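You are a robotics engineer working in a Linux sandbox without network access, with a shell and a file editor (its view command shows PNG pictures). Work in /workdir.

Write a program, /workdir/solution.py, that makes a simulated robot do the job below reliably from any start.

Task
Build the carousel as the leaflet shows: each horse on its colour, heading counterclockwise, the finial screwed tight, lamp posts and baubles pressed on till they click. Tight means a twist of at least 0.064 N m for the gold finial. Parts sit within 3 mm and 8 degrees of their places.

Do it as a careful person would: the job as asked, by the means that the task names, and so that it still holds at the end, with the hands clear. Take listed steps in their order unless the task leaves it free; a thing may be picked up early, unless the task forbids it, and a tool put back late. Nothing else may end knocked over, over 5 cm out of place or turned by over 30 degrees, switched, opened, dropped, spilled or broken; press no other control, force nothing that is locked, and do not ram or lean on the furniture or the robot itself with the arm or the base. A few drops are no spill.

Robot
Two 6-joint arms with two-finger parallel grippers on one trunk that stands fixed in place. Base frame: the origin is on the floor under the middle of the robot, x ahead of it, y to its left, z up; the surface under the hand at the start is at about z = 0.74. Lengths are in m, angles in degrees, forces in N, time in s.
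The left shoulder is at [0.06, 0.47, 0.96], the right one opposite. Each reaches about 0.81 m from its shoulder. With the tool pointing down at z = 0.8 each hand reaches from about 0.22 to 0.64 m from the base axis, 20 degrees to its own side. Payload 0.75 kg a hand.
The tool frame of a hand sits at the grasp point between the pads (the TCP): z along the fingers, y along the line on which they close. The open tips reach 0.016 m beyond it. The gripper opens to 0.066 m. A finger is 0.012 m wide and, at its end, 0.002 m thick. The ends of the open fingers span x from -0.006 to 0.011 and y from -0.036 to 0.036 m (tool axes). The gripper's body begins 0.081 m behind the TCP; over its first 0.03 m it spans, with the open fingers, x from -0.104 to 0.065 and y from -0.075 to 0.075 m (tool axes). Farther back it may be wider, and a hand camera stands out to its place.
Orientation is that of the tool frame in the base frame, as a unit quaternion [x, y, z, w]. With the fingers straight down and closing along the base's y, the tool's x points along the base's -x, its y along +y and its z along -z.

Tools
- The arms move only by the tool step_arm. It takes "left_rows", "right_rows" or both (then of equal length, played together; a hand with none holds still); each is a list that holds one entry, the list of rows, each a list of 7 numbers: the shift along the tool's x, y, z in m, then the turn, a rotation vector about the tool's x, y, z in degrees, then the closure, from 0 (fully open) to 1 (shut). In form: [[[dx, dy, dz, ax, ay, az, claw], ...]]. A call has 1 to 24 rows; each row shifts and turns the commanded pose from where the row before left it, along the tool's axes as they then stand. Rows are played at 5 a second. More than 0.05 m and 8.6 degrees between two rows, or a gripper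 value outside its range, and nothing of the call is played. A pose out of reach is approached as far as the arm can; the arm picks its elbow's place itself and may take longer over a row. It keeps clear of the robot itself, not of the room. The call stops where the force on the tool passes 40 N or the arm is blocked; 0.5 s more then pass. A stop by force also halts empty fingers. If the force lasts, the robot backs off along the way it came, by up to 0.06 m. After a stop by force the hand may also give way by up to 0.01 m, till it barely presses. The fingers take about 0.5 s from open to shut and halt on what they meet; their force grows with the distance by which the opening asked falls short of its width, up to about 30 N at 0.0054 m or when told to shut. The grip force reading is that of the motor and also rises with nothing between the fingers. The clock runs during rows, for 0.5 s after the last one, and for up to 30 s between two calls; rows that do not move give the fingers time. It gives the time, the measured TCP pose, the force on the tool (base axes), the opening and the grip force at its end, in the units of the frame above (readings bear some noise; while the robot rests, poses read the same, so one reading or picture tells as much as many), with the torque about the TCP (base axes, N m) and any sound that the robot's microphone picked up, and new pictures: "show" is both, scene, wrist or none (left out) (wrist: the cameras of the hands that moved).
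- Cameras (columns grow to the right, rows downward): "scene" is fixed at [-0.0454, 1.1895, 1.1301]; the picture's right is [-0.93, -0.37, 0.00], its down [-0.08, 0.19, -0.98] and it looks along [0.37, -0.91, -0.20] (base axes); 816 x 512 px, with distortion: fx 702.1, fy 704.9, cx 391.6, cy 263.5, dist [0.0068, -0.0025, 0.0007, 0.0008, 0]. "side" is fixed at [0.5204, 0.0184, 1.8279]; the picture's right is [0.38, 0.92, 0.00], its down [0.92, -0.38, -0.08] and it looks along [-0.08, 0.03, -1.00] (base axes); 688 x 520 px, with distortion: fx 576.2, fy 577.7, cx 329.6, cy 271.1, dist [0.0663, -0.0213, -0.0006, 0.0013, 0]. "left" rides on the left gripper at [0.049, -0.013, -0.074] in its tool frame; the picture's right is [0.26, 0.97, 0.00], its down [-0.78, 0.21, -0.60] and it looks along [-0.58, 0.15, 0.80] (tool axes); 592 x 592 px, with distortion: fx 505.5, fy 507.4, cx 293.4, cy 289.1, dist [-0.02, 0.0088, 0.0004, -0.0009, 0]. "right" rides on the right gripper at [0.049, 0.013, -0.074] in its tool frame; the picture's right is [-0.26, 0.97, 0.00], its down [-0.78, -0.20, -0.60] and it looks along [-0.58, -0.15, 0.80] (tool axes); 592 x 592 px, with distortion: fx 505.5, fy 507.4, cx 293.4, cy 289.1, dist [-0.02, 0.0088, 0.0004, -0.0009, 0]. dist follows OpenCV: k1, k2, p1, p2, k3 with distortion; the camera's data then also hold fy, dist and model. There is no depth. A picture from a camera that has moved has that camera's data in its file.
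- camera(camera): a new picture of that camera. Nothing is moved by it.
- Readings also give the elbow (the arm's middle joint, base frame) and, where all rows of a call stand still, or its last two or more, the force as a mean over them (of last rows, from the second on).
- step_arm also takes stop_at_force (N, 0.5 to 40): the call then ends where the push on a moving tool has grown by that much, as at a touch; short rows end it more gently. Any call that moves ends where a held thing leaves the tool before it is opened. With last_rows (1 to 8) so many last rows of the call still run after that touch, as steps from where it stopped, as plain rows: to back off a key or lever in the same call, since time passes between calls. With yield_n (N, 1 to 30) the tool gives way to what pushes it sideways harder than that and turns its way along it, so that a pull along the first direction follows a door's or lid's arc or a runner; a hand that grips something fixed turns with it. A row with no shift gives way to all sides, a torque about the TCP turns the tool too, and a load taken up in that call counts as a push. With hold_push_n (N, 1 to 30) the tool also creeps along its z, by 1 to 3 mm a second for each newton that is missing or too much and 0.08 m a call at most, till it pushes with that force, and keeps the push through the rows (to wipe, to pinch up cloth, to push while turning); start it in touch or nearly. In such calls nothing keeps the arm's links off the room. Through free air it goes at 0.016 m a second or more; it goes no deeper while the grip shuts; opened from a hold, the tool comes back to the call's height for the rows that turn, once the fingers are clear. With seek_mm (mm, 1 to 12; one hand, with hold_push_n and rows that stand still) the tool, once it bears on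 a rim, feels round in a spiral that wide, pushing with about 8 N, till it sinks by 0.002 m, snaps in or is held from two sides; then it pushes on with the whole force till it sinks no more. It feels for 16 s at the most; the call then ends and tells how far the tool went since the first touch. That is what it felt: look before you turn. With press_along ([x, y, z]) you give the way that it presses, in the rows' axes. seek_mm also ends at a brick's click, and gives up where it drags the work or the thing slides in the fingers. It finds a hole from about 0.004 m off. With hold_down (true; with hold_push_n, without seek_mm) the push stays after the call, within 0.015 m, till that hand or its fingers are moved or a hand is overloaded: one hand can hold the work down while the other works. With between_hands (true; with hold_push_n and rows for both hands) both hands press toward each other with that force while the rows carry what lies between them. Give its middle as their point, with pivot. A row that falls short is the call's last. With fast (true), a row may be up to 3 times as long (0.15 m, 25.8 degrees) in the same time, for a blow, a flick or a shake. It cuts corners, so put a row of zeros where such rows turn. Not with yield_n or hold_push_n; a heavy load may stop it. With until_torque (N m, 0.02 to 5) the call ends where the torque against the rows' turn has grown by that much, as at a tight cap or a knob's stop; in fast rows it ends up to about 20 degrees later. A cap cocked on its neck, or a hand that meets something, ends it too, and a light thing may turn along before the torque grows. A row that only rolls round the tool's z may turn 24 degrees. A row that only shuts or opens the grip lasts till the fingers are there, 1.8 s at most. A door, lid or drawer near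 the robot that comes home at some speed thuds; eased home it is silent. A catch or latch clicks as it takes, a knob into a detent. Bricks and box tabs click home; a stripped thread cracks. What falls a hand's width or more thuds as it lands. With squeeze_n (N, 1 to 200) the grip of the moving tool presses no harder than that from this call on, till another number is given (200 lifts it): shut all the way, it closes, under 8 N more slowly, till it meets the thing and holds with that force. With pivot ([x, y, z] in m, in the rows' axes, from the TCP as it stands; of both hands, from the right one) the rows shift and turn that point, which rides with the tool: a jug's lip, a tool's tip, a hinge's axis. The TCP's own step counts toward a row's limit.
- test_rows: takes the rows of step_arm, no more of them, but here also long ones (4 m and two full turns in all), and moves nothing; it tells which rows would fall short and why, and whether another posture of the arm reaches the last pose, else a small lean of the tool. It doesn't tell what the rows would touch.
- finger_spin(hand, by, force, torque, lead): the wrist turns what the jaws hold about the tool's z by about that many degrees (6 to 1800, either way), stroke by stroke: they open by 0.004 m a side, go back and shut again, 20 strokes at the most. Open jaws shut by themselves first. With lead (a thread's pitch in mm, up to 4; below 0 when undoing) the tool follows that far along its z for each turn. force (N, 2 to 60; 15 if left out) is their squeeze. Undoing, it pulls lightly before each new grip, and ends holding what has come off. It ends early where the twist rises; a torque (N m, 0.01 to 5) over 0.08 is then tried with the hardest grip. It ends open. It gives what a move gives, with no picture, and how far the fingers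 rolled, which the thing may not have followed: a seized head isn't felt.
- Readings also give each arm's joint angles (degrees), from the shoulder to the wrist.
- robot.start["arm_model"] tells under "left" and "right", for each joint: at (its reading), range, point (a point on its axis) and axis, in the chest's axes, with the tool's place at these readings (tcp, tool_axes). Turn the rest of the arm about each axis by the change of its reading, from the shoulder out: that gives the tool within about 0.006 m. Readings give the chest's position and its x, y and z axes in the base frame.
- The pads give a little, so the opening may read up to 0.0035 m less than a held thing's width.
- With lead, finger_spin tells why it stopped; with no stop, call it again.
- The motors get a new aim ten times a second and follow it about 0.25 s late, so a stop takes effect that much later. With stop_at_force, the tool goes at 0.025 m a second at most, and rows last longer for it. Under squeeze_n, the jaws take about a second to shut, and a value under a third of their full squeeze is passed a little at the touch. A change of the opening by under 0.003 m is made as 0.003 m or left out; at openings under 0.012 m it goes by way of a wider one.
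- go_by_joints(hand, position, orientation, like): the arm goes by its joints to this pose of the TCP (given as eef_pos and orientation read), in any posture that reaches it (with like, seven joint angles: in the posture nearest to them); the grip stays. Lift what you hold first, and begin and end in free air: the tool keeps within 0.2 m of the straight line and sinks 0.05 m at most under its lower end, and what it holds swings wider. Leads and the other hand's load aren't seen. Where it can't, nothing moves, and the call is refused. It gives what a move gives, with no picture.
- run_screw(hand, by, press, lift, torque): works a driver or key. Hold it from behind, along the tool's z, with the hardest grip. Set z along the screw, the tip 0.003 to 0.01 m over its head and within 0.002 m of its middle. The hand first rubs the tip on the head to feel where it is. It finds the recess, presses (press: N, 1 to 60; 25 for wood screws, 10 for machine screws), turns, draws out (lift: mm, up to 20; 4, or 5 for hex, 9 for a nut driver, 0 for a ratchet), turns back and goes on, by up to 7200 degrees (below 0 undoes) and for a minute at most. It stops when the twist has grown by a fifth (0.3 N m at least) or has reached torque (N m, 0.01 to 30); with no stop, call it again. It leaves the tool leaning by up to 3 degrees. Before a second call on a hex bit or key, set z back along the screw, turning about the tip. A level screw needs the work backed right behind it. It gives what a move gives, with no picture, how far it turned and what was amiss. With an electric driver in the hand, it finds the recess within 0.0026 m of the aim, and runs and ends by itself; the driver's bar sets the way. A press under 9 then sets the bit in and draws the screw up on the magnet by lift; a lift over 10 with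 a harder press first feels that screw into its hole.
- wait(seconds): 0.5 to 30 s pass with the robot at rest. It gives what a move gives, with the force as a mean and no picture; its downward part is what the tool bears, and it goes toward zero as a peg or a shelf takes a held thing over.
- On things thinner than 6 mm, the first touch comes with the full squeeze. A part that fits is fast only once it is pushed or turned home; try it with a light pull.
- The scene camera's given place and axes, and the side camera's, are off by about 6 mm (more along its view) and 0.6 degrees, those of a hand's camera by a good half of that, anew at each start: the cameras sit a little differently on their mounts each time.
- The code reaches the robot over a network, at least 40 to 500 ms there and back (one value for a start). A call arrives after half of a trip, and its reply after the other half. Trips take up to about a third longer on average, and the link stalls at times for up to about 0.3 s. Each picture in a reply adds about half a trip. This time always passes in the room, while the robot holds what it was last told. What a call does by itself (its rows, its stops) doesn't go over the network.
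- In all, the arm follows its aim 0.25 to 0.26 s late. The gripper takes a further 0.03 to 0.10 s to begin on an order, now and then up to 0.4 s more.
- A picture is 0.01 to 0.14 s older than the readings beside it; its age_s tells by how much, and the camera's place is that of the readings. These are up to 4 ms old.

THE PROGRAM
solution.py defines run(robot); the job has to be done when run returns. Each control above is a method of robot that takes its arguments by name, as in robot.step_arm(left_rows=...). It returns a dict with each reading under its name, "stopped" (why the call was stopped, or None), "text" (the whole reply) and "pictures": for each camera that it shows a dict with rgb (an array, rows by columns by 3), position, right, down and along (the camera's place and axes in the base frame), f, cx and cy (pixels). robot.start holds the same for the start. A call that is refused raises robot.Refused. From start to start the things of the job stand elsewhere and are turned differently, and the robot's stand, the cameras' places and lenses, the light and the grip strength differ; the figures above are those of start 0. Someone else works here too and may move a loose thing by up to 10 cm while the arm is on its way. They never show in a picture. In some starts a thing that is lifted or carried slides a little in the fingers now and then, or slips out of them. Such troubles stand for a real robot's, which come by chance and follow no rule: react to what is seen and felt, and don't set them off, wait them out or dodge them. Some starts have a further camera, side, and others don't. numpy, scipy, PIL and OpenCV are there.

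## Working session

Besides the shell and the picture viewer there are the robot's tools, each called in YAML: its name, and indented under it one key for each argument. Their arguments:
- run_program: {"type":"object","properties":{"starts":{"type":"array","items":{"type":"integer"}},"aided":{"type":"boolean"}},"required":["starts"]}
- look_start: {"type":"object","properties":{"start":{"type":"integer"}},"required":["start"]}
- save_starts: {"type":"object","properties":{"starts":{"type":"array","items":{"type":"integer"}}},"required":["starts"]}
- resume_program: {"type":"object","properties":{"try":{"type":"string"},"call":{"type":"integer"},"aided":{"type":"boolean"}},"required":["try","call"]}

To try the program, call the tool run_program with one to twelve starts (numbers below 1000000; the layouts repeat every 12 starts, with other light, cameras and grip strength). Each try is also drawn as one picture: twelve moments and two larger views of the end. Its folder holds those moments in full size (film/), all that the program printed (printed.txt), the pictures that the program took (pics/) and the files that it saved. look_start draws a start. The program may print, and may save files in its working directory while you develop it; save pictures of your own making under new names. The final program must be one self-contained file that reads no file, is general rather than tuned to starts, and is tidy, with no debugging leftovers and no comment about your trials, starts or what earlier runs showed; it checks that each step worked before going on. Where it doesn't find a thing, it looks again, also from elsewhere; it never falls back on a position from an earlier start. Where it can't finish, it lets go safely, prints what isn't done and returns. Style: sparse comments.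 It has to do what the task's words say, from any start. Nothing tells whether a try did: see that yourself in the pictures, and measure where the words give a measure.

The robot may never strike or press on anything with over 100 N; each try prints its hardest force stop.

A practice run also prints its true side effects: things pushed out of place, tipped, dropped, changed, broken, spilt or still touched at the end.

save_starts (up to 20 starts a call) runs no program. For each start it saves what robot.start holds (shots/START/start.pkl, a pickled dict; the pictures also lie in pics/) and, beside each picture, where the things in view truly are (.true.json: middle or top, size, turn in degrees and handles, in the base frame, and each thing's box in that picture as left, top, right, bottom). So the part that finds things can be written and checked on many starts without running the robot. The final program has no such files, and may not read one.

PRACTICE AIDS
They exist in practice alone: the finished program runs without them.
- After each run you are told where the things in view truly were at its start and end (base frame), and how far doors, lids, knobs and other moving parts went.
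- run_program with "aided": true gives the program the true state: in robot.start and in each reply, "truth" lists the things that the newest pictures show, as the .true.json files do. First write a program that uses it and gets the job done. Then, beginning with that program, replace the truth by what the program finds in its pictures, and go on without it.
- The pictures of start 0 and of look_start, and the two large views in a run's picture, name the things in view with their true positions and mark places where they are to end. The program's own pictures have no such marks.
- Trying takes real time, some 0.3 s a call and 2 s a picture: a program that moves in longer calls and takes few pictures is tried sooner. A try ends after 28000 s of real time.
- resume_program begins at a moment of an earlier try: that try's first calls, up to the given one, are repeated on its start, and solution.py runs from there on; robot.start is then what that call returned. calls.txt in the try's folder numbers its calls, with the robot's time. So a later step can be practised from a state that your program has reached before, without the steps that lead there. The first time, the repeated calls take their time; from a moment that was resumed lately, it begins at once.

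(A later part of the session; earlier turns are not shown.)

```bash
cd /workdir && cat src/62_parts.py src/64_grips.py
```

```text
# ---------------------------------------------------------------- finding the parts

class Kind:
    """A sort of part. `period` is the turn about its axis after which it is the same (0: round), `rests` are the
    tilts at which it stands or lies, `mouth` is how deep it goes into or onto its place, `grip` is the height and
    width of the piece that the fingers take, and `pinches` are height, width, least and greatest skew of the odd
    grips that do for moving it."""

    def __init__(self, name, shape, colour, period, rests, mouth, grip, pinches=()):
        self.name, self.shape, self.colour = name, shape, colour
        self.period, self.rests, self.mouth = period * DEG, np.array(rests) * DEG, mouth * MM
        self.grip_height, self.width = np.array(grip) * MM
        self.pinches = np.reshape(pinches, (-1, 4)) * (MM, MM, DEG, DEG)


POST = Kind("lamp post", post_shape(), GOLD, 0, (0, 90, 90, 90, 70, 110), 5.3, (34, 13.4),
            [(4, 13.6, 0, 25), (32, 13.4, 0, 25), (38, 13.4, 0, 25), (23, 46, 78, 90)])
BAUBLE = Kind("bauble", bauble_shape(), PURPLE, 0, (0, 83, 83, 83, 50, 130), 4.8, (12.5, 16),
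              [(14.3, 16.3, 0, 30), (14.3, 16.3, 30, 90)])
FINIAL = Kind("finial", finial_shape(), GOLD, 0, (0, 86, 86, 108), 2, (8, 24), [(6, 24, 0, 25), (22, 15.6, 0, 30)])
LOWER, UPPER = (Kind(f"{name} column", column_shape(colour), colour, 90, (0, 90), 10, (43, 34), [(30, 34, 0, 15)])
                for name, colour in (("lower", TEAL), ("upper", WHITE)))
CANOPY = Kind("canopy", canopy_shape(), PINK, 90, (0, 0, 8), 54, (38, 30))
HORSES = [Kind(f"{name} horse", horse_shape(colour), colour, 360, (0, 90), 10, (80, 4))
          for name, colour in zip(("purple", "white", "pink", "teal"), PATCHES)]
SEARCH_ORDER = [CANOPY, HORSES[0], HORSES[2], HORSES[3], LOWER, UPPER, HORSES[1], BAUBLE, FINIAL, POST]
SEARCH_AREA = np.dstack([FLOOR_PLAN, ground(FLOOR_PLAN)])[1::3, 1::3]


def facing(kind, pose, goal):
    """The equal of the goal that is nearest to this attitude of a part."""
    angle = np.arctan2(*(inv(goal) @ pose)[1::-1, 0])
    return goal @ turn(Z, kind.period * round(angle / kind.period) if kind.period else angle)


def socketed(poses):
    return (norm(poses[..., None, :2, 3] - TRAY_SOCKETS, axis=-1).min(-1) < 8 * MM) & (poses[..., 2, 2] > 0.99)


def dropped(shape, poses):
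    """The poses lowered or raised till the shape touches the ground or the floor of a socket."""
    points = apply(poses, shape.vertices[::1 + len(shape.vertices) // 90])
    return shift(z=(ground(points) - points[..., 2]).max(1) - SOCKET_DEPTH * socketed(poses)) @ poses


def likeness(shape, poses, views, count=90):
    """For each pose, how well the pictures show the shape's colours there and not beside it; 1 at best."""
    owner = shape.owner[:count]
    points, colours = apply(poses, shape.points[:count]), shape.colours[owner]
    normals = shape.normals[owner] @ np.swapaxes(poses[:, :3, :3], 1, 2)
    agreed, seen = np.zeros((2, 2, len(poses)))
    for view in views:
        facing = (unit(view.pose[:3, 3] - points) * normals).sum(-1)
        pixels = view.project(np.array([points, points + 3 * MM * normals]))
        weight = np.clip([3 * facing, 1.6 - 4 * np.abs(facing)], 0, 1) * view.shows(pixels) * (colours < OTHER)
        agreed, seen = agreed + (view.share(pixels, colours) * weight).sum(2), seen + weight.sum(2)
    inside, beside = agreed / (seen + 0.02 * len(owner) * (1 + len(views)))
    return inside - 0.6 * beside


def best_views(point, views, count):
    """The nearest views that show this point."""
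    showing = [v for v in views if v.shows(v.project(point + 0.008 * np.eye(4, 3, -1))).any()]
    return sorted(showing, key=lambda v: norm(v.pose[:3, 3] - point))[:count]


def poll(points, views, colours):
    """The share of the views that show one of these colours at each point."""
    votes, voters = 0, 0.4
    for view in views:
        pixels = view.project(points)
        shown = view.shows(pixels) & (unit(view.pose[:3, 3] - points)[..., 2] > 0.35)
        votes, voters = votes + sum(view.share(pixels, colour) for colour in colours) * shown, voters + shown
    return np.float32(votes / voters)


def disc_mask(radius):
    return cv2.getStructuringElement(cv2.MORPH_ELLIPSE, (2 * radius + 1,) * 2)


def colour_spots(colour, views, area, count):
    """Places above these cells of the search area where the views agree on a colour."""
    points = SEARCH_AREA[area] + np.array([7, 17, 30, 46])[:, None, None] * (0, 0, MM)
    votes = np.zeros((len(points), *area.shape), np.float32)
    votes[:, area] = np.maximum(poll(points, views, [colour]) - 0.5 * poll(points, views, [WOOD, GREY]), 0)
    votes = np.array([cv2.GaussianBlur(layer, (0, 0), 0.6) for layer in votes])
    top = votes.max(0)
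    peaks = (top >= cv2.dilate(top, disc_mask(3))) & (top > 0.12) & area
    return points[votes.argmax(0)[peaks], np.flatnonzero(peaks[area])][np.argsort(-top[peaks])[:count]]


def guess_poses(kind, spot, views, count=400):
    """Resting poses of a part about this spot that look most like the pictures, and the best likeness."""
    shape = kind.shape
    spins = RANDOM.uniform(0, 2 * np.pi, (2, count))
    if kind in HORSES:
        spins[1] = RANDOM.choice((-90, 90), count) * DEG
    poses = turn(Z, spins[0]) @ turn(Y, RANDOM.choice(kind.rests, count)) @ turn(Z, spins[1])
    anchors = RANDOM.choice(shape.points[shape.colours[shape.owner] == kind.colour], (count, 2)).mean(1)
    poses[:, :3, 3] = spot - apply(poses, anchors[:, None])[:, 0]
    poses = dropped(shape, poses)
    scores = likeness(shape, poses, views, 50)
    return poses[np.argsort(-scores)[:32]], scores.max()


def climb(shape, poses, views):
    """Slides and turns each pose on the ground toward more likeness, keeping fewer and fewer of them."""
    for size, keep in ((1, 24), (0.8, 16), (0.7, 10), (0.5, 6), (0.35, 4), (0.25, 3)):
        steps = size * RANDOM.normal(0, 1, (3, len(poses), 200 // len(poses)))
        steps[:, :, 0] = 0
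        middles = apply(poses, shape.middle[None])
        tries = shift(*steps[:2] * (2.5 * MM + shape.radius / 25)) @ shift(*middles.T).swapaxes(0, 1) @ turn(
            Z, steps[2] * 7 * MM / shape.radius) @ shift(*-middles.T).swapaxes(0, 1) @ poses[:, None]
        tries = dropped(shape, tries.reshape(-1, 4, 4))
        scores = likeness(shape, tries, views).reshape(len(poses), -1)
        best = np.argsort(-scores.max(1))[:keep]
        poses = tries.reshape(len(poses), -1, 4, 4)[best, scores[best].argmax(1)]
    return poses, scores[best].max(1)


def anchored(kind, start, spread=(5, 5, 5, 10, 10, 10), axes=None):
    """A prior for fit_shape that holds a part near the pose `start`, with this spread in mm and degrees
    along and about the frame `axes`, or about the part's middle."""
    middle = shift(*kind.shape.middle)
    axes = shift(*(start @ middle)[:3, 3]) if axes is None else axes
    spread = np.array(spread) * np.repeat([MM, DEG], 3)

    def prior(pose):
        lever = np.eye(6)
        lever[:3, 3:] = np.cross(axes[:3, 3] - (pose @ middle)[:3, 3], np.eye(3))
        root = np.kron(np.eye(2), axes[:3, :3].T) @ lever / spread[:, None]
        stiffness = root.T @ root
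        if not kind.period:
            stiffness[3:, 3:] += 1e6 * np.outer(pose[:3, 2], pose[:3, 2])
        return stiffness, gap(pose @ middle, start @ middle)
    return prior


def search(kind, views, things, wanted, area, least):
    """Poses of up to so many parts of a kind, in views that are covered by the things known so far."""
    found, guesses, shape = [], [], kind.shape
    for spot in colour_spots(kind.colour, views, area, 10 + 3 * wanted):
        near = best_views(spot, views, 5)
        if near:
            guesses.append((*guess_poses(kind, spot, near, 800 if kind in HORSES else 400), near))
    guesses.sort(key=lambda guess: -guess[1])
    fits = []
    for poses, _, near in guesses[:4 + 2 * wanted]:
        poses, scores = climb(shape, poses, near)
        if scores[0] > 0.2:
            starts = [poses[0], *(p for p in poses[1:] if norm(p[:3, 2] - poses[0][:3, 2]) > 0.4)]
            fits += [refine(kind, start, near, things) for start in starts + look_alikes(kind, poses[0])]
    for pose, quality in sorted(fits, key=lambda fit: -fit[1]):
        if len(found) < wanted and quality > least and not any(overlap(shape, pose, shape, other) for other in found):
            found.append(pose)
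    return found


def look_alikes(kind, pose):
    """Poses that are easily taken for this one."""
    if kind in (BAUBLE, FINIAL):
        bulk = np.array([0, 0, 11 * MM if kind is BAUBLE else 7 * MM])
        turns = np.r_[[np.eye(4)], turn(Z, np.arange(0, 360, 45) * DEG) @ turn(Y, kind.rests[1])]
        return list(dropped(kind.shape, shift(*apply(pose, [bulk])[0]) @ turns @ shift(*-bulk)))
    poses = [pose]
    if kind.period == 90 * DEG:
        poses += [pose @ turn(Z, angle * DEG) for angle in ((45,) if kind is CANOPY else (30, 60))]
    if kind in (LOWER, POST) and abs(pose[2, 2]) < 0.85 or kind in HORSES:
        middle = apply(pose, kind.shape.middle[None])[0]
        poses += [shift(*middle) @ turn(Z, np.pi) @ shift(*-middle) @ p for p in poses]
    return poses[1:]


def refine(kind, start, views, things, prior=None, reaches=(7, 4, 3, 2)):
    """Fits a part's edges; gives the pose and how good it is, from 0 to 1."""
    near = [(shape, pose) for shape, pose in things if norm(pose[:3, 3] - start[:3, 3]) < 0.3]
    pose, met, _, _ = fit_shape(kind.shape, start, views[:4], prior or anchored(kind, start), near, reaches)
    return pose, np.sqrt(met * max(likeness(kind.shape, pose[None], views, 300)[0], 0))


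def squared(kind, pose, views, others):
    """A column's pose, turned about its axis till its square ends lie on edges in the pictures."""
    key = Shape([(corners, index % OTHER) for index, (corners, _) in enumerate(key_faces(kind.colour))])
    poses = pose @ turn(Z, np.arange(-45, 45) * DEG)
    scores = np.zeros(len(poses))
    for view in views:
        shade = cv2.GaussianBlur(np.log(np.float32(view.rgb) + 20), (0, 0), 0.7)
        for index, turned in enumerate(poses):
            points, normals, _ = view.outline(key, turned, [(BARREL, pose), *others], 1.5)
            if len(points):
                a, b = (cv2.remap(shade, np.float32(view.project(points) + k * normals)[None], None, cv2.INTER_LINEAR)[0]
                        for k in (-1, 1))
                scores[index] += (np.sqrt(norm(a - b, axis=1).clip(0, 0.4)) - 0.22).sum()
    return poses[cv2.GaussianBlur(scores[:, None], (0, 0), 1.2).argmax()]


def overlap(shape, pose, other, other_pose):
    """Whether two shapes stand in the same place."""
    distances = cKDTree(apply(other_pose, other.points)).query(apply(pose, shape.points[:200]))[0]
    return (distances < 2.5 * MM).mean() > 0.2

# ---------------------------------------------------------------- grips

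PAD_END, PAD_HALF = np.array([2.5, 0, 16]) * MM, 6 * MM
SLANTS = np.array([0, 15, 25, 33, 40, 47, 54, 62, 75, 90, 105, 120, 135, -15, -25, -33, -40, -47, -54, -62, -75, -90,
                   -105, -120, -135]) * DEG
SLANT_COSTS = np.where(np.abs(SLANTS) > 80 * DEG, np.inf, 0.5 * SLANTS ** 2)
SPIN_STEP = 7.5 * DEG
SPINS = turn(Z, np.arange(48) * SPIN_STEP)
FINGER_ROOM, RELEASE_ROOM, HOVER, LINE_UP = np.array([11, 5, 35, 12]) * MM
HOP_COST = 3.0


def holds(kind):
    """For each slant of the fingers against a part's axis, the part's pose in the hand that pinches it.

    At positive slants the camera is above the fingers when the part is upright."""
    sin, cos = np.abs(np.sin(SLANTS)), np.cos(SLANTS)
    beyond = 8 * MM * sin
    if kind not in HORSES:
        beyond = np.minimum(beyond, kind.width / 2 - 1 * MM - PAD_HALF * np.abs(cos))
    height = kind.grip_height - PAD_HALF * (1 - sin) * np.sign(cos)
    return shift(*PAD_END) @ turn(Y, np.pi - SLANTS) @ shift(np.sign(SLANTS) * beyond, 0, -height)


def levelled(kind, pose):
    """A round part's pose, turned about its axis till its y axis is level."""
    return pose if kind.period else pose @ turn(Z, np.arctan2(-pose[2, 1], -pose[2, 0]))


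def effort(arm, tools, terrain, opening, rise=HOVER / 2):
    """A cost for working at each of these tool poses, which are reached from above; infinite where it cannot be."""
    shape, tools = tools.shape[:-2], tools.reshape(-1, 4, 4)
    cost = np.where(tools[:, 2, 2] < 0.1, 0, np.inf)
    q = arm.joints(tools)
    cost += strain(q + arm.errors[:6]) + 0.3 * strain(arm.joints(raised(tools, rise), q) + arm.errors[:6])
    good = np.isfinite(cost)
    good[good] = terrain.clears(tools[good], opening)
    good[good] = terrain.spares(arm, q[good])
    cost[good] += 1.0 * ~terrain.clears(tools[good], opening, 3 * MM)
    return np.where(good, cost, np.inf).reshape(shape)


def alike(kind, costs):
    """The least of the costs of spins that give the same grip."""
    return costs.reshape(*costs.shape[:-1], -1, round(kind.period / SPIN_STEP) or 1).min(-2)


def symmetries(kind):
    return SPINS[::round(kind.period / SPIN_STEP) or 1]


def any_grip(part, arm, terrain):
    """The best grip of any attitude that does for moving a part: its cost, the tool's pose and the opening."""
    azimuth, lean, spin = combos(range(0, 360, 10), range(0, 60, 5), range(0, 360, 10)) * DEG
    attitudes = turn(Z, azimuth) @ turn(Y, np.pi - lean) @ turn(Z, spin)
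    attitudes = attitudes[np.abs(attitudes[:, 2, 1]) < 0.4]
    skews = np.arcsin(np.abs(attitudes[:, :3, 1] @ part.pose[:3, 2]))
    best = np.inf, None, None
    for height, width, least, greatest in part.kind.pinches:
        for most in (greatest,) if least else (8 * DEG, greatest):
            chosen = (skews >= least) & (skews <= most)
            opening = width + 8 * MM + 15 * MM * np.sin(most - least)
            for depth, penalty in ((10.5, 0), (13, 0.5)) if chosen.any() else ():
                tools = shift(*apply(part.pose, [(0, 0, height)])[0]) @ attitudes[chosen] @ shift(-PAD_END[0], 0, -depth * MM)
                costs = effort(arm, tools, terrain, opening) + penalty + 2 * np.minimum(skews[chosen], 0.6) + 3 * np.abs(
                    tools[:, 2, 1]) + 0.5 * tools[:, 2, 2] + 0.5
                if costs.min() < best[0]:
                    best = costs.min(), tools[costs.argmin()], opening
    return best


def efforts(kind, poses, arms, terrain, room, rise=HOVER / 2):
    """The effort for each arm, pose of a part, slant and spin."""
    tools = poses[:, None, None] @ SPINS @ inv(holds(kind))[:, None]
    return np.array([effort(arm, tools, terrain, kind.width + room, rise) for arm in arms])


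def best_grip(part, arms, terrain, ahead=0.0, onward=(0.5, 0.5)):
    """The cheapest grip on a part: its cost, the arm, the tool's pose and the opening.

    `ahead` holds the costs that follow each arm, slant and spin, `onward` those that follow each arm's odd grips."""
    kind, options = part.kind, []
    pose = levelled(kind, part.pose)
    tools = pose @ SPINS @ inv(holds(kind))[:, None]
    for room, penalty in ((FINGER_ROOM, 0), (7 * MM, 0.7)):
        costs = efforts(kind, pose[None], arms, terrain, room)[:, 0] + ahead + 6 * np.abs(tools[..., 2, 1]) + penalty
        side, slant, spin = np.unravel_index(costs.argmin(), costs.shape)
        options.append((costs.min(), arms[side], tools[slant, spin], kind.width + room))
    for arm, later in zip(arms, onward):
        if min(option[0] for option in options) > later + 1.5:
            cost, tool, opening = any_grip(part, arm, terrain)
            options.append((cost + later, arm, tool, opening))
    return min(options, key=lambda option: option[0])


def best_pose(arm, poses, terrain, room, extra=0.0, rise=HOVER / 2):
    """Of these poses for the part in the hand and their equals, the cheapest: its cost, index and pose."""
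    if not len(poses):
        return np.inf, None, None
    poses = poses[:, None] @ symmetries(arm.part.kind)
    costs = effort(arm, poses @ inv(arm.hold), terrain, arm.opening + room, rise) + np.reshape(extra, (-1, 1))
    index = np.unravel_index(costs.argmin(), costs.shape)
    return costs[index], index[0], poses[index]


def free_spots(radius, arms, terrain):
    """Places on free, level ground near either arm and between them."""
    heights = terrain.heights
    level = np.abs(heights - ground(FLOOR_PLAN)) + cv2.morphologyEx(heights, cv2.MORPH_GRADIENT, disc_mask(1)) < MM
    level[tuple(cells(TRAY_SOCKETS).T)] = False
    spare = CELL * cv2.distanceTransform(np.uint8(level & (heights < -0.02)), cv2.DIST_L2, 3) - radius
    fair = np.where(spare > 8 * MM, np.minimum(spare, 0.045), -9) - 0.03 * norm(FLOOR_PLAN - (-0.1, 0), axis=2)
    off = np.array([np.abs(norm(FLOOR_PLAN - arm.base[:2, 3], axis=2) - 0.48) for arm in arms])
    scores = [fair - 0.3 * remoteness for remoteness in (*off, off.max(0))]
    return [FLOOR_PLAN[np.unravel_index(score.argmax(), score.shape)] for score in scores if score.max() > -1]


def resting_places(part, arms, terrain):
    """Poses in which a part can be put down: standing, and lying if it lies now."""
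    kind, lying = part.kind, part.pose[2, 2] < 0.8
    attitudes = list(turn(Z, np.arange(0, kind.period or 1e-6, 30 * DEG)))
    if lying and kind is not CANOPY:
        spin = np.arctan2(part.pose[2, 1], -part.pose[2, 0])
        attitudes += list(turn(Z, np.arange(0, 360, 30) * DEG) @ turn(Y, kind.rests[1]) @ turn(Z, spin))
    spots = free_spots(kind.shape.radius if lying or kind is CANOPY else 20 * MM, arms, terrain)
    places = [shift(*spot) @ attitude @ shift(z=-kind.shape.middle[2]) for spot in spots for attitude in attitudes]
    return dropped(kind.shape, np.reshape(places, (-1, 4, 4)))


class Route:
    """The cheapest way to get a part to one of the goals, by putting it down and taking it anew where need be."""

    def __init__(self, part, goals, arms, terrain):
        kind = part.kind
        self.places = resting_places(part, arms, terrain)
        rests = alike(kind, efforts(kind, self.places, arms, terrain, FINGER_ROOM))
        ahead = alike(kind, efforts(kind, goals, arms, terrain, RELEASE_ROOM, kind.mouth + LINE_UP)).min(1)
        ahead = ahead + SLANT_COSTS[:, None]
        wobbly = (self.places[:, 2, 2] > 0.9) * (kind is POST) * 2.0
        for _ in range(3):
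            self.worth = (rests + ahead[:, None]).min((0, 2, 3), initial=np.inf) + HOP_COST + wobbly
            ahead = np.minimum(ahead, (rests + self.worth[:, None, None]).min(1, initial=np.inf))
        tilting = np.abs(self.places[:, 2, 2] - part.pose[2, 2])
        onward = (rests.min((2, 3)) + self.worth + 10 * tilting).min(1, initial=np.inf) + 1
        self.cost, self.arm, self.tool, self.opening = best_grip(
            part, arms, terrain, np.tile(ahead, len(SPINS) // ahead.shape[2]), onward)


def longest_stroke(arm, pose, hold, terrain):
    """The longest row of hand poses that turns the finial clockwise where it stands."""
    tools = np.tile(pose @ SPINS[::-1] @ inv(hold), (2, 1, 1))
    costs, q = effort(arm, tools, terrain, FINIAL.width + FINGER_ROOM), arm.joints(tools)
    best, first = slice(0, 0), 0
    for last in range(len(tools)):
        if costs[last] > 2.5:
            first = last + 1
        elif np.abs(q[last] - q[last - 1]).max() > 20 * DEG:
            first = last
        if best.stop - best.start < last + 1 - first <= 22:
            best = slice(first, last + 1)
    return tools[best]


def remoteness(spots, arms, terrain):
    """For each of these spots on the ground, how far a small part has to be pushed from there till a hand gets at it."""
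    lean, spin = combos((25, 35, 45, 55), (0, 180)) * DEG
    free = terrain.height(spots, 7.5 * MM) < spots[:, 2] + MM
    easy, distance = np.zeros(len(spots), bool), np.inf
    for arm in arms:
        outward = (spots - arm.base[:3, 3])[:, :2]
        tools = (shift(*spots.T) @ turn(Z, np.arctan2(*outward.T[::-1])))[free, None] @ shift(z=19 * MM) @ turn(
            Y, np.pi - lean) @ turn(Z, spin) @ shift(*-PAD_END / 3)
        easy[free] |= effort(arm, tools, terrain, 30 * MM).min(1) < 1.2
        distance = np.minimum(distance, norm(outward, axis=1))
    tree = cKDTree(spots[free])
    ways = np.ones(len(spots))
    if easy.any():
        ways[free] = dijkstra(tree.sparse_distance_matrix(tree, 9 * MM), indices=np.flatnonzero(easy[free]), min_only=True)
    return np.where(free, np.minimum(ways, 1) + 0.6 * distance, np.inf)


def pushes(part, rake, arms, terrain):
    """Pushes on a part with the foot of the shape `rake`: the rake's first poses, their shifts and their costs."""
    spots = part.middle[:2] + combos(*[np.arange(-27, 28) * 6 * MM] * 2).T
    spots = np.c_[spots, ground(spots)]
    costs = remoteness(spots, arms, terrain)
    spots, costs = spots[np.isfinite(costs)], costs[np.isfinite(costs)]
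    heading, yaw, aside, length = combos(range(0, 360, 10), range(0, 360, 90), (-15, -8, -4, 0, 4, 8, 15), (12, 22, 34))
    half_length, half_width = np.where(yaw % 180 == 0, [[8], [5]], [[5], [8]]) * MM
    lanes = shift(*part.middle[:2]) @ turn(Z, heading * DEG) @ shift(y=aside * MM)
    points = apply(part.pose, part.shape.points[:250])
    ahead, across, height = np.moveaxis(apply(inv(lanes), points), 2, 0)
    behind = np.where(np.abs(across) < half_width[:, None] + 3 * MM, ahead, 1).min(1) - half_length - 4 * MM
    starts = lanes @ shift(behind) @ turn(Z, yaw * DEG)
    starts = raised(starts, ground(starts[:, :3, 3]) + 4 * MM)
    met = (np.abs(across) < half_width[:, None] - MM) & (np.abs(height - starts[:, 2, 3:] - 5 * MM) < 4 * MM)
    good = met.sum(1) > 5
    shifts = lanes[:, :3, 0] * (length[:, None] + 4) * MM
    moves = lanes[:, :3, 0] * (length * (1 - np.abs(aside) / 22) * MM)[:, None]
    points = points[points[:, 2] > terrain.height(points, 3 * MM) - MM]
    for share in np.linspace(0, 1, 5):
        good[good] = terrain.headroom(shift(*share * shifts[good].T) @ starts[good], rake.points, 3 * MM) > MM
        good[good] = terrain.headroom(shift(*(0.2 + share) * moves[good].T), points, 0) > -4 * MM
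    ends = np.r_[part.middle[:2], ground(part.middle)] + moves[good]
    return starts[good], shifts[good], 200 * costs[cKDTree(spots).query(ends)[1]]
```

```bash
cd /workdir && cat src/70_bench.py src/80_hands.py
```

```text
# ---------------------------------------------------------------- the bench as the robot knows it

WORK_AREA = (np.abs(SEARCH_AREA[..., :2] - (-0.06, 0)) < (0.27, 0.56)).all(2)
ON_DECK = norm(SEARCH_AREA[..., :2], axis=2) < DECK_RADIUS
SWEEPS = ([(0.13, 0.02), (0.1, 0.17), (0.1, 0.34), (-0.04, 0.42), (-0.19, 0.36), (-0.03, 0.22), (-0.19, 0.15), (-0.17, -0.02)],
          [(0.12, 0.09), (0.12, 0.26), (0.04, 0.46), (-0.13, 0.48), (-0.25, 0.3), (-0.11, 0.28), (-0.1, 0.1), (-0.26, 0.05)])
DECK_IN_PLACE = DECK, np.eye(4)


class Part:
    """One of the things to be fitted; its pose is the last one known."""

    def __init__(self, kind):
        self.kind, self.shape, self.pose, self.state = kind, kind.shape, None, MISSING

    @property
    def middle(self):
        return apply(self.pose, [self.shape.middle])[0]


class Bench:
    """Both arms, the parts and the fixed things around them."""

    def __init__(self, robot):
        self.robot = robot
        self.arms = [Arm(robot, side) for side in ("left", "right")]
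        self.parts = [Part(kind) for kind in SEARCH_ORDER for _ in range(4 if kind in (POST, BAUBLE) else 1)]
        self.clutter = np.zeros_like(WORK_AREA)
        self.scenery = np.float32(np.maximum(0.06, TABLE_Z + 1.9 * (FLOOR_PLAN[..., 0] - 0.15)))

    def those(self, state, *kinds):
        return [part for part in self.parts if part.state == state and (not kinds or part.kind in kinds)]

    def things(self, *without):
        """The (shape, pose) pairs of the deck and of the parts that lie about or are fitted."""
        return [DECK_IN_PLACE] + [(p.shape, p.pose) for p in self.those(LOOSE) + self.those(FITTED) if p not in without]

    def terrain(self, *without):
        return Terrain(self.scenery, self.things(*without))

    def other(self, arm):
        return self.arms[arm is self.arms[0]]

    def nearer(self, point):
        """The free arm, or the one that is nearer to this point."""
        return min(self.arms, key=lambda arm: (arm.part is not None, norm(arm.base[:2, 3] - point[:2])))

    def surroundings(self, arm):
        other = self.other(arm)
        return Terrain(self.scenery, self.things(), limbs(other) + burden(other))

    def move(self, arm, q):
        """Takes an arm to a posture, round the parts and the other arm."""
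        travel(arm, q, self.surroundings(arm))

    def park(self, arm):
        if np.abs(arm.q - PARKED).max() > 6 * DEG:
            self.move(arm, PARKED)

    def look_at(self, arm, target, distance, sight=DOWN, margin=0.03):
        """Takes a picture of a point, from as near to this line of sight as the arm can."""
        self.park(self.other(arm))
        q, sights, cost = viewpoints(arm, target, distance * np.array([0.85, 1, 1.15]), self.terrain(), margin)
        if not len(q):
            raise Trouble(f"the {arm.side} camera cannot be brought there")
        self.move(arm, q[np.argmin(cost + 8 * norm(sights - sight, axis=1) ** 2 + 0.2 * norm(q - arm.q, axis=1))])
        return arm.look()

    def find_deck(self, arm):
        for target in ((0, 0, 0), (0, 0.15, 0), (0, -0.15, 0), (-0.12, 0, 0), (-0.12, 0.25, 0), (-0.12, -0.25, 0)):
            view = self.look_at(arm, np.array(target), 0.34, margin=0.07)
            guess = spot_deck(view, 0.3, np.arange(0, 360, 10) * DEG)
            sighting = guess is not None and sight_deck(view, guess)
            if sighting:
                arm.stand = inv(guess) @ arm.stand
                arm.calibrate(view.q, *sighting)
                return view
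        raise Trouble("the carousel's deck is not to be seen")

    def calibrate(self, arm, count=10):
        """Looks at the deck from postures that differ as much as they can; gives the views."""
        views = [self.find_deck(arm)]
        terrain, visited = self.terrain(), [arm.q]
        while len(views) < count:
            if len(visited) > 2 * count:
                raise Trouble("the deck is not seen well enough")
            margin = 0.06 if len(views) < 4 else 0.025
            q, sights, cost = viewpoints(arm, np.zeros(3), (0.17, 0.22, 0.28, 0.34), terrain, margin)
            novelty = norm((q[:, None] - visited) * (3, 2, 1.5, 1, 1, 0.8), axis=2).min(1)
            visited.append(q[np.argmax(novelty - 0.3 * cost - 0.12 * norm(q - arm.q, axis=1) - 9 * (sights[:, 2] > -0.55))])
            self.move(arm, visited[-1])
            view = arm.look()
            guess = spot_deck(view, 0.07, np.arange(-8, 9, 4) * DEG)
            sighting = guess is not None and sight_deck(view, guess)
            if sighting:
                arm.calibrate(view.q, *sighting)
                views.append(view)
        for view in views:
            arm.locate(view)
        return views

    def sweep(self, arm, spots):
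        """Pictures of this arm's half of the bench."""
        return [self.look_at(arm, np.array([x, -arm.signs[0] * y, TRAY_Z]), 0.3) for x, y in spots]

    def bareness(self, views):
        for view in views:
            view.cover([DECK_IN_PLACE])
        return poll(SEARCH_AREA, views, [WOOD, GREY])

    def map_scenery(self, views):
        """Whatever wide thing hides the table, and is neither deck nor canopy, counts as a steep mound."""
        known = norm(SEARCH_AREA[..., :2], axis=2) < 0.105
        for canopy in self.those(LOOSE, CANOPY):
            known |= norm(SEARCH_AREA[..., :2] - canopy.pose[:2, 3], axis=2) < 0.09
        clutter = cv2.morphologyEx(np.uint8((self.bareness(views) < 0.4) & ~known), cv2.MORPH_OPEN, disc_mask(7))
        self.clutter = cv2.dilate(clutter, disc_mask(1)) > 0
        wide = cv2.resize(np.uint8(self.clutter), FLOOR_PLAN.shape[1::-1], interpolation=cv2.INTER_NEAREST)
        mound = 0.01 * wide + 2.2 * CELL * cv2.distanceTransform(wide, cv2.DIST_L2, 3)
        mound = np.minimum(mound, np.where(FLOOR_PLAN[..., 0] > TRAY_HIGH[0], 0.35, 0.11))
        self.scenery = np.float32(np.maximum(ground(FLOOR_PLAN), TABLE_Z + mound))
        stamp(self.scenery, TRAY, np.eye(4))

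    def seek(self, views, kinds=SEARCH_ORDER):
        """Looks in these views for the missing parts, first off the deck and then on it."""
        bare = self.bareness(views)
        busy = (cv2.dilate(np.uint8(bare < 0.5), disc_mask(2)) > 0) & ~self.clutter
        for on_deck, kind in itertools.product((False, True), kinds):
            missing, things = self.those(MISSING, kind), self.things()
            if missing:
                area = ON_DECK if on_deck else WORK_AREA & (bare < 0.3 if kind is CANOPY else busy)
                for view in views:
                    view.cover(things[on_deck:])
                found = search(kind, views, things, len(missing), area, 0.55 if on_deck else 0.35)
                for part, pose in zip(missing, found):
                    part.pose, part.state = pose, LOOSE

    def review(self, views):
        """Counts those loose parts as missing whose places these views show without them."""
        for part in self.those(LOOSE):
            near = [view for view in views if view.holds(view.project(apply(part.pose, part.shape.points[:20]))).all()]
            for view in near:
                view.cover(self.things(part))
            near = [view for view in near if view.shows(view.project(apply(part.pose, part.shape.points[:40]))).mean() > 0.7]
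            if near and likeness(part.shape, climb(part.shape, part.pose[None], near[:3])[0][:1], near[:3])[0] < 0.15:
                part.state = MISSING

    def survey(self):
        """Calibrates the arms and finds the parts and the things around them."""
        views = []
        for arm in self.arms:
            views += self.calibrate(arm) + self.sweep(arm, SWEEPS[0])
        self.map_bench(views)
        if self.those(MISSING):
            self.map_bench(views + [view for arm in self.arms for view in self.sweep(arm, SWEEPS[1])])

    def map_bench(self, views):
        self.seek(views, [CANOPY])
        self.map_scenery(views)
        self.seek(views)

    def find(self):
        """Looks for the missing parts: about where they were, then all over the bench."""
        views = []
        for part in self.those(MISSING):
            if part.state == MISSING and part.pose is not None:
                spot = np.r_[part.middle[:2], ground(part.middle)]
                near = [self.look_at(self.nearer(spot), spot, 0.27, unit(DOWN + (x, y, 0)))
                        for x, y in ((-0.2, 0), (0.3, 0.6), (0.3, -0.6))]
                self.review(near)
                self.seek(near)
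                views += near
        for spots in SWEEPS:
            if self.those(MISSING):
                views += [view for arm in self.arms for view in self.sweep(arm, spots)]
                self.review(views)
                self.seek(views)

# ---------------------------------------------------------------- picking up and putting down

RESTING_SPREAD, HELD_SPREAD = (6, 6, 1.5, 2, 2, 15), (3, 0.5, 3, 3, 10, 3)
PINCH = shift(PAD_END[0], 0, 10 * MM)


def best_fit(fits):
    return max(fits, key=lambda fit: fit[1])


def clamped(hold):
    """A part's pose in the hand once the pads have set its axis square to them or along them."""
    axis = hold[:3, 2]
    return PINCH @ twist(np.r_[0, 0, 0, between(axis, axis * ((0, 1, 0) if abs(axis[1]) > 0.9 else (1, 0, 1)))]) @ inv(PINCH) @ hold


class Hands(Bench):
    """Picks parts up, measures how they sit in the hand and puts them down."""

    def measure(self, part, pose, views, spread=(3, 3, 3, 5, 5, 5)):
        """Fits a part to close views, from about this pose; gives the pose and how good it is."""
        kind, things = part.kind, self.things(part)
        if kind is LOWER or kind is UPPER and part.state != FITTED:
            pose = refine(kind, pose, views, things, anchored(kind, pose, spread), (10, 6, 4))[0]
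            pose, spread = squared(kind, pose, views, things), (*spread[:5], 0.7)
        starts = pose @ turn(Z, np.array([0, -6, 6] if kind is CANOPY else [0]) * DEG)
        return best_fit(refine(kind, start, views, things, anchored(kind, start, spread), (10, 6, 4, 3, 2, 2))
                        for start in starts)

    def sight(self, part, views):
        """Sets a loose part's pose right by close views."""
        kind, things = part.kind, self.things(part)
        for view in views:
            view.cover(things)
        near = climb(part.shape, part.pose[None], views)[0][0]
        fits = [refine(kind, start, views, things, anchored(kind, start, RESTING_SPREAD), (12, 7, 4, 3, 2))
                for start in (part.pose, near, *look_alikes(kind, near))]
        pose, quality = best_fit([(fits[0][0], fits[0][1] + 0.04), *fits])
        if quality < 0.47:
            part.state = MISSING
            raise Trouble(f"the {kind.name} is not where it was")
        part.pose = facing(kind, part.pose, pose)

    def examine(self, column):
        """Finds out how the square ends of a loose column are turned."""
        if socketed(column.pose):
            column.pose = shift(*column.pose[:3, 3])
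            return
        arm, end = self.nearer(column.middle), column.pose[:3, 3]
        toward = unit(column.pose[:2, 2] + 0.3 * (end - arm.base[:3, 3])[:2])
        views = [self.look_at(arm, end, 0.18, unit(turn(Z, side * 40 * DEG)[:3, :2] @ toward + 0.6 * DOWN), 0.02)
                 for side in (-1, 1)]
        self.sight(column, views)
        column.pose = self.measure(column, column.pose, views, (2, 2, 1, 2, 2, 5))[0]

    def lookout(self, arm, tool):
        """A posture short of a grip from which the camera sees the part."""
        tools = raised(tool @ shift(z=-0.04), np.arange(0.01, 0.12, 0.01))
        q = arm.joints(tools, arm.joints(tool))
        free = self.terrain().passes(arm, q, 12 * MM) & (norm(arm.tool(q) - tools, axis=(1, 2)) < 0.02)
        if not free.any():
            raise Trouble("there is no room above the part")
        return q[free.argmax()]

    def grasp(self, arm, part, tool, opening):
        """Takes a part with this pose of the hand and lifts it; False if a close look shows that it lies otherwise."""
        self.park(self.other(arm))
        arm.rest(2, FULL_OPENING)
        self.move(arm, self.lookout(arm, tool))
        known, middle = part.pose, shift(*part.shape.middle)
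        self.sight(part, [arm.look()])
        if (norm(gap(known @ middle, part.pose @ middle).reshape(2, 3), axis=1) > (5 * MM, 10 * DEG)).any():
            return False
        tool = part.pose @ inv(known) @ tool
        above = max(arm.tool()[2, 3] - tool[2, 3], 0.02)
        arm.glide(raised(tool, above), raised(tool, 15 * MM), opening=opening)
        arm.poise(raised(tool, 5 * MM), PAD_END, 2 * MM, 2)
        arm.land(tool)
        hold, planned = inv(arm.tool()) @ part.pose, inv(tool) @ part.pose
        arm.rest(5, 0)
        arm.part, arm.hold, part.state = part, clamped(shift(y=(planned - hold)[1, 3]) @ hold), HELD
        arm.lift(above)
        self.feel_hold(arm)
        return True

    def refit_hold(self, arm, views, fit):
        """Measures how the part sits in the hand, even if it has slid or swung there; gives how good that is."""
        fits = [fit(arm.held())]
        if fits[0][1] < 0.6:
            x, z, swing = RANDOM.normal(0, (5 * MM, 5 * MM, 25 * DEG), (1500, 3)).T
            poses = arm.tool() @ PINCH @ shift(x, 0, z) @ turn(Y, swing) @ inv(PINCH) @ arm.hold
            fits += [fit(pose) for pose in poses[np.argsort(-likeness(arm.part.shape, poses, views))[:3]]]
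        pose, quality = best_fit([(fits[0][0], fits[0][1] + 0.03), *fits])
        if quality < 0.35:
            raise Trouble(f"the {arm.part.kind.name} does not sit well in the hand")
        arm.hold = inv(arm.tool()) @ pose

    def feel_hold(self, arm):
        """Measures the hold with the hand's own camera."""
        view, kind = arm.look(), arm.part.kind
        view.cover([])
        self.refit_hold(arm, [view], lambda start: refine(
            kind, start, [view], [], anchored(kind, start, HELD_SPREAD, arm.tool() @ PINCH), (16, 10, 6, 4, 3)))

    def hover(self, arm, tool):
        """Brings a hand over this pose, as high as suits the arm."""
        self.park(self.other(arm))
        heights = np.linspace(HOVER, LINE_UP, 5)
        q = arm.joints(raised(tool, heights), arm.joints(tool))
        self.move(arm, q[np.argmin(np.minimum(strain(q + arm.errors[:6]), 9) - 40 * heights)])

    def let_go(self, arm, pose, state):
        arm.slacken()
        width, terrain = max(arm.opening + MM, arm.part.kind.width), self.terrain()
        rooms = [room for room in (16 * MM, FINGER_ROOM) if terrain.clears(raised(arm.tool(), 4 * MM)[None], width + room)]
        arm.release(pose, state)
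        arm.rest(3, width + max(rooms + [RELEASE_ROOM]))
        arm.lift(HOVER, pace=0.01)

    def put_down(self, arm, pose, state=LOOSE):
        tool = pose @ inv(arm.hold)
        self.hover(arm, tool)
        arm.poise(raised(tool, 7 * MM), PAD_END, 2 * MM, 2)
        arm.land(raised(tool, -3.5 * MM))
        self.let_go(arm, pose, state)

    def set_aside(self, arm):
        """Puts the part in this hand down in the open: at rest if that can be done, or else to be looked for."""
        part, terrain = arm.part, self.terrain()
        part.pose = arm.held()
        places = resting_places(part, self.arms, terrain)
        cost, _, place = best_pose(arm, places, terrain, FINGER_ROOM, 2.0 * (part.kind is POST) * places[:, 2, 2])
        if np.isfinite(cost):
            return self.put_down(arm, place)
        attitudes = turn(Z, np.arange(0, 360, 30) * DEG)[:, None] @ [part.pose, turn(Y, np.pi) @ arm.hold]
        attitudes[..., :3, 3] = 0
        places = [shift(*spot) @ attitudes for spot in free_spots(part.shape.radius, self.arms, terrain)]
        places = dropped(part.shape, np.reshape(places, (-1, 4, 4)) @ shift(*-part.shape.middle))
        places = raised(places, np.array([[0], [5], [10]]) * MM).reshape(-1, 4, 4)
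        cost, _, place = best_pose(arm, places, terrain, FINGER_ROOM, 300 * apply(places, [part.shape.middle])[:, 0, 2])
        if not np.isfinite(cost):
            raise Trouble(f"there is no place to put the {part.kind.name} down")
        self.put_down(arm, place, MISSING)
        self.find()

    def fetch(self, part, goals):
        """Ends with the part in a hand that can bring it to one of the goals; gives that arm."""
        for _ in range(7):
            terrain = self.terrain(part)
            route = Route(part, goals, self.arms, terrain)
            if part.state != LOOSE or not np.isfinite(route.cost):
                raise Trouble(f"no hand can bring the {part.kind.name} to its place")
            if self.grasp(route.arm, part, route.tool, route.opening):
                direct = best_pose(route.arm, goals, terrain, RELEASE_ROOM, rise=part.kind.mouth + LINE_UP)[0]
                onward, _, place = best_pose(route.arm, route.places, terrain, FINGER_ROOM, route.worth)
                if np.isfinite(direct) and direct < onward + 1:
                    return route.arm
                if np.isfinite(onward):
                    self.put_down(route.arm, place)
                else:
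                    self.set_aside(route.arm)
        raise Trouble(f"the {part.kind.name} does not come into a useful grip")
```

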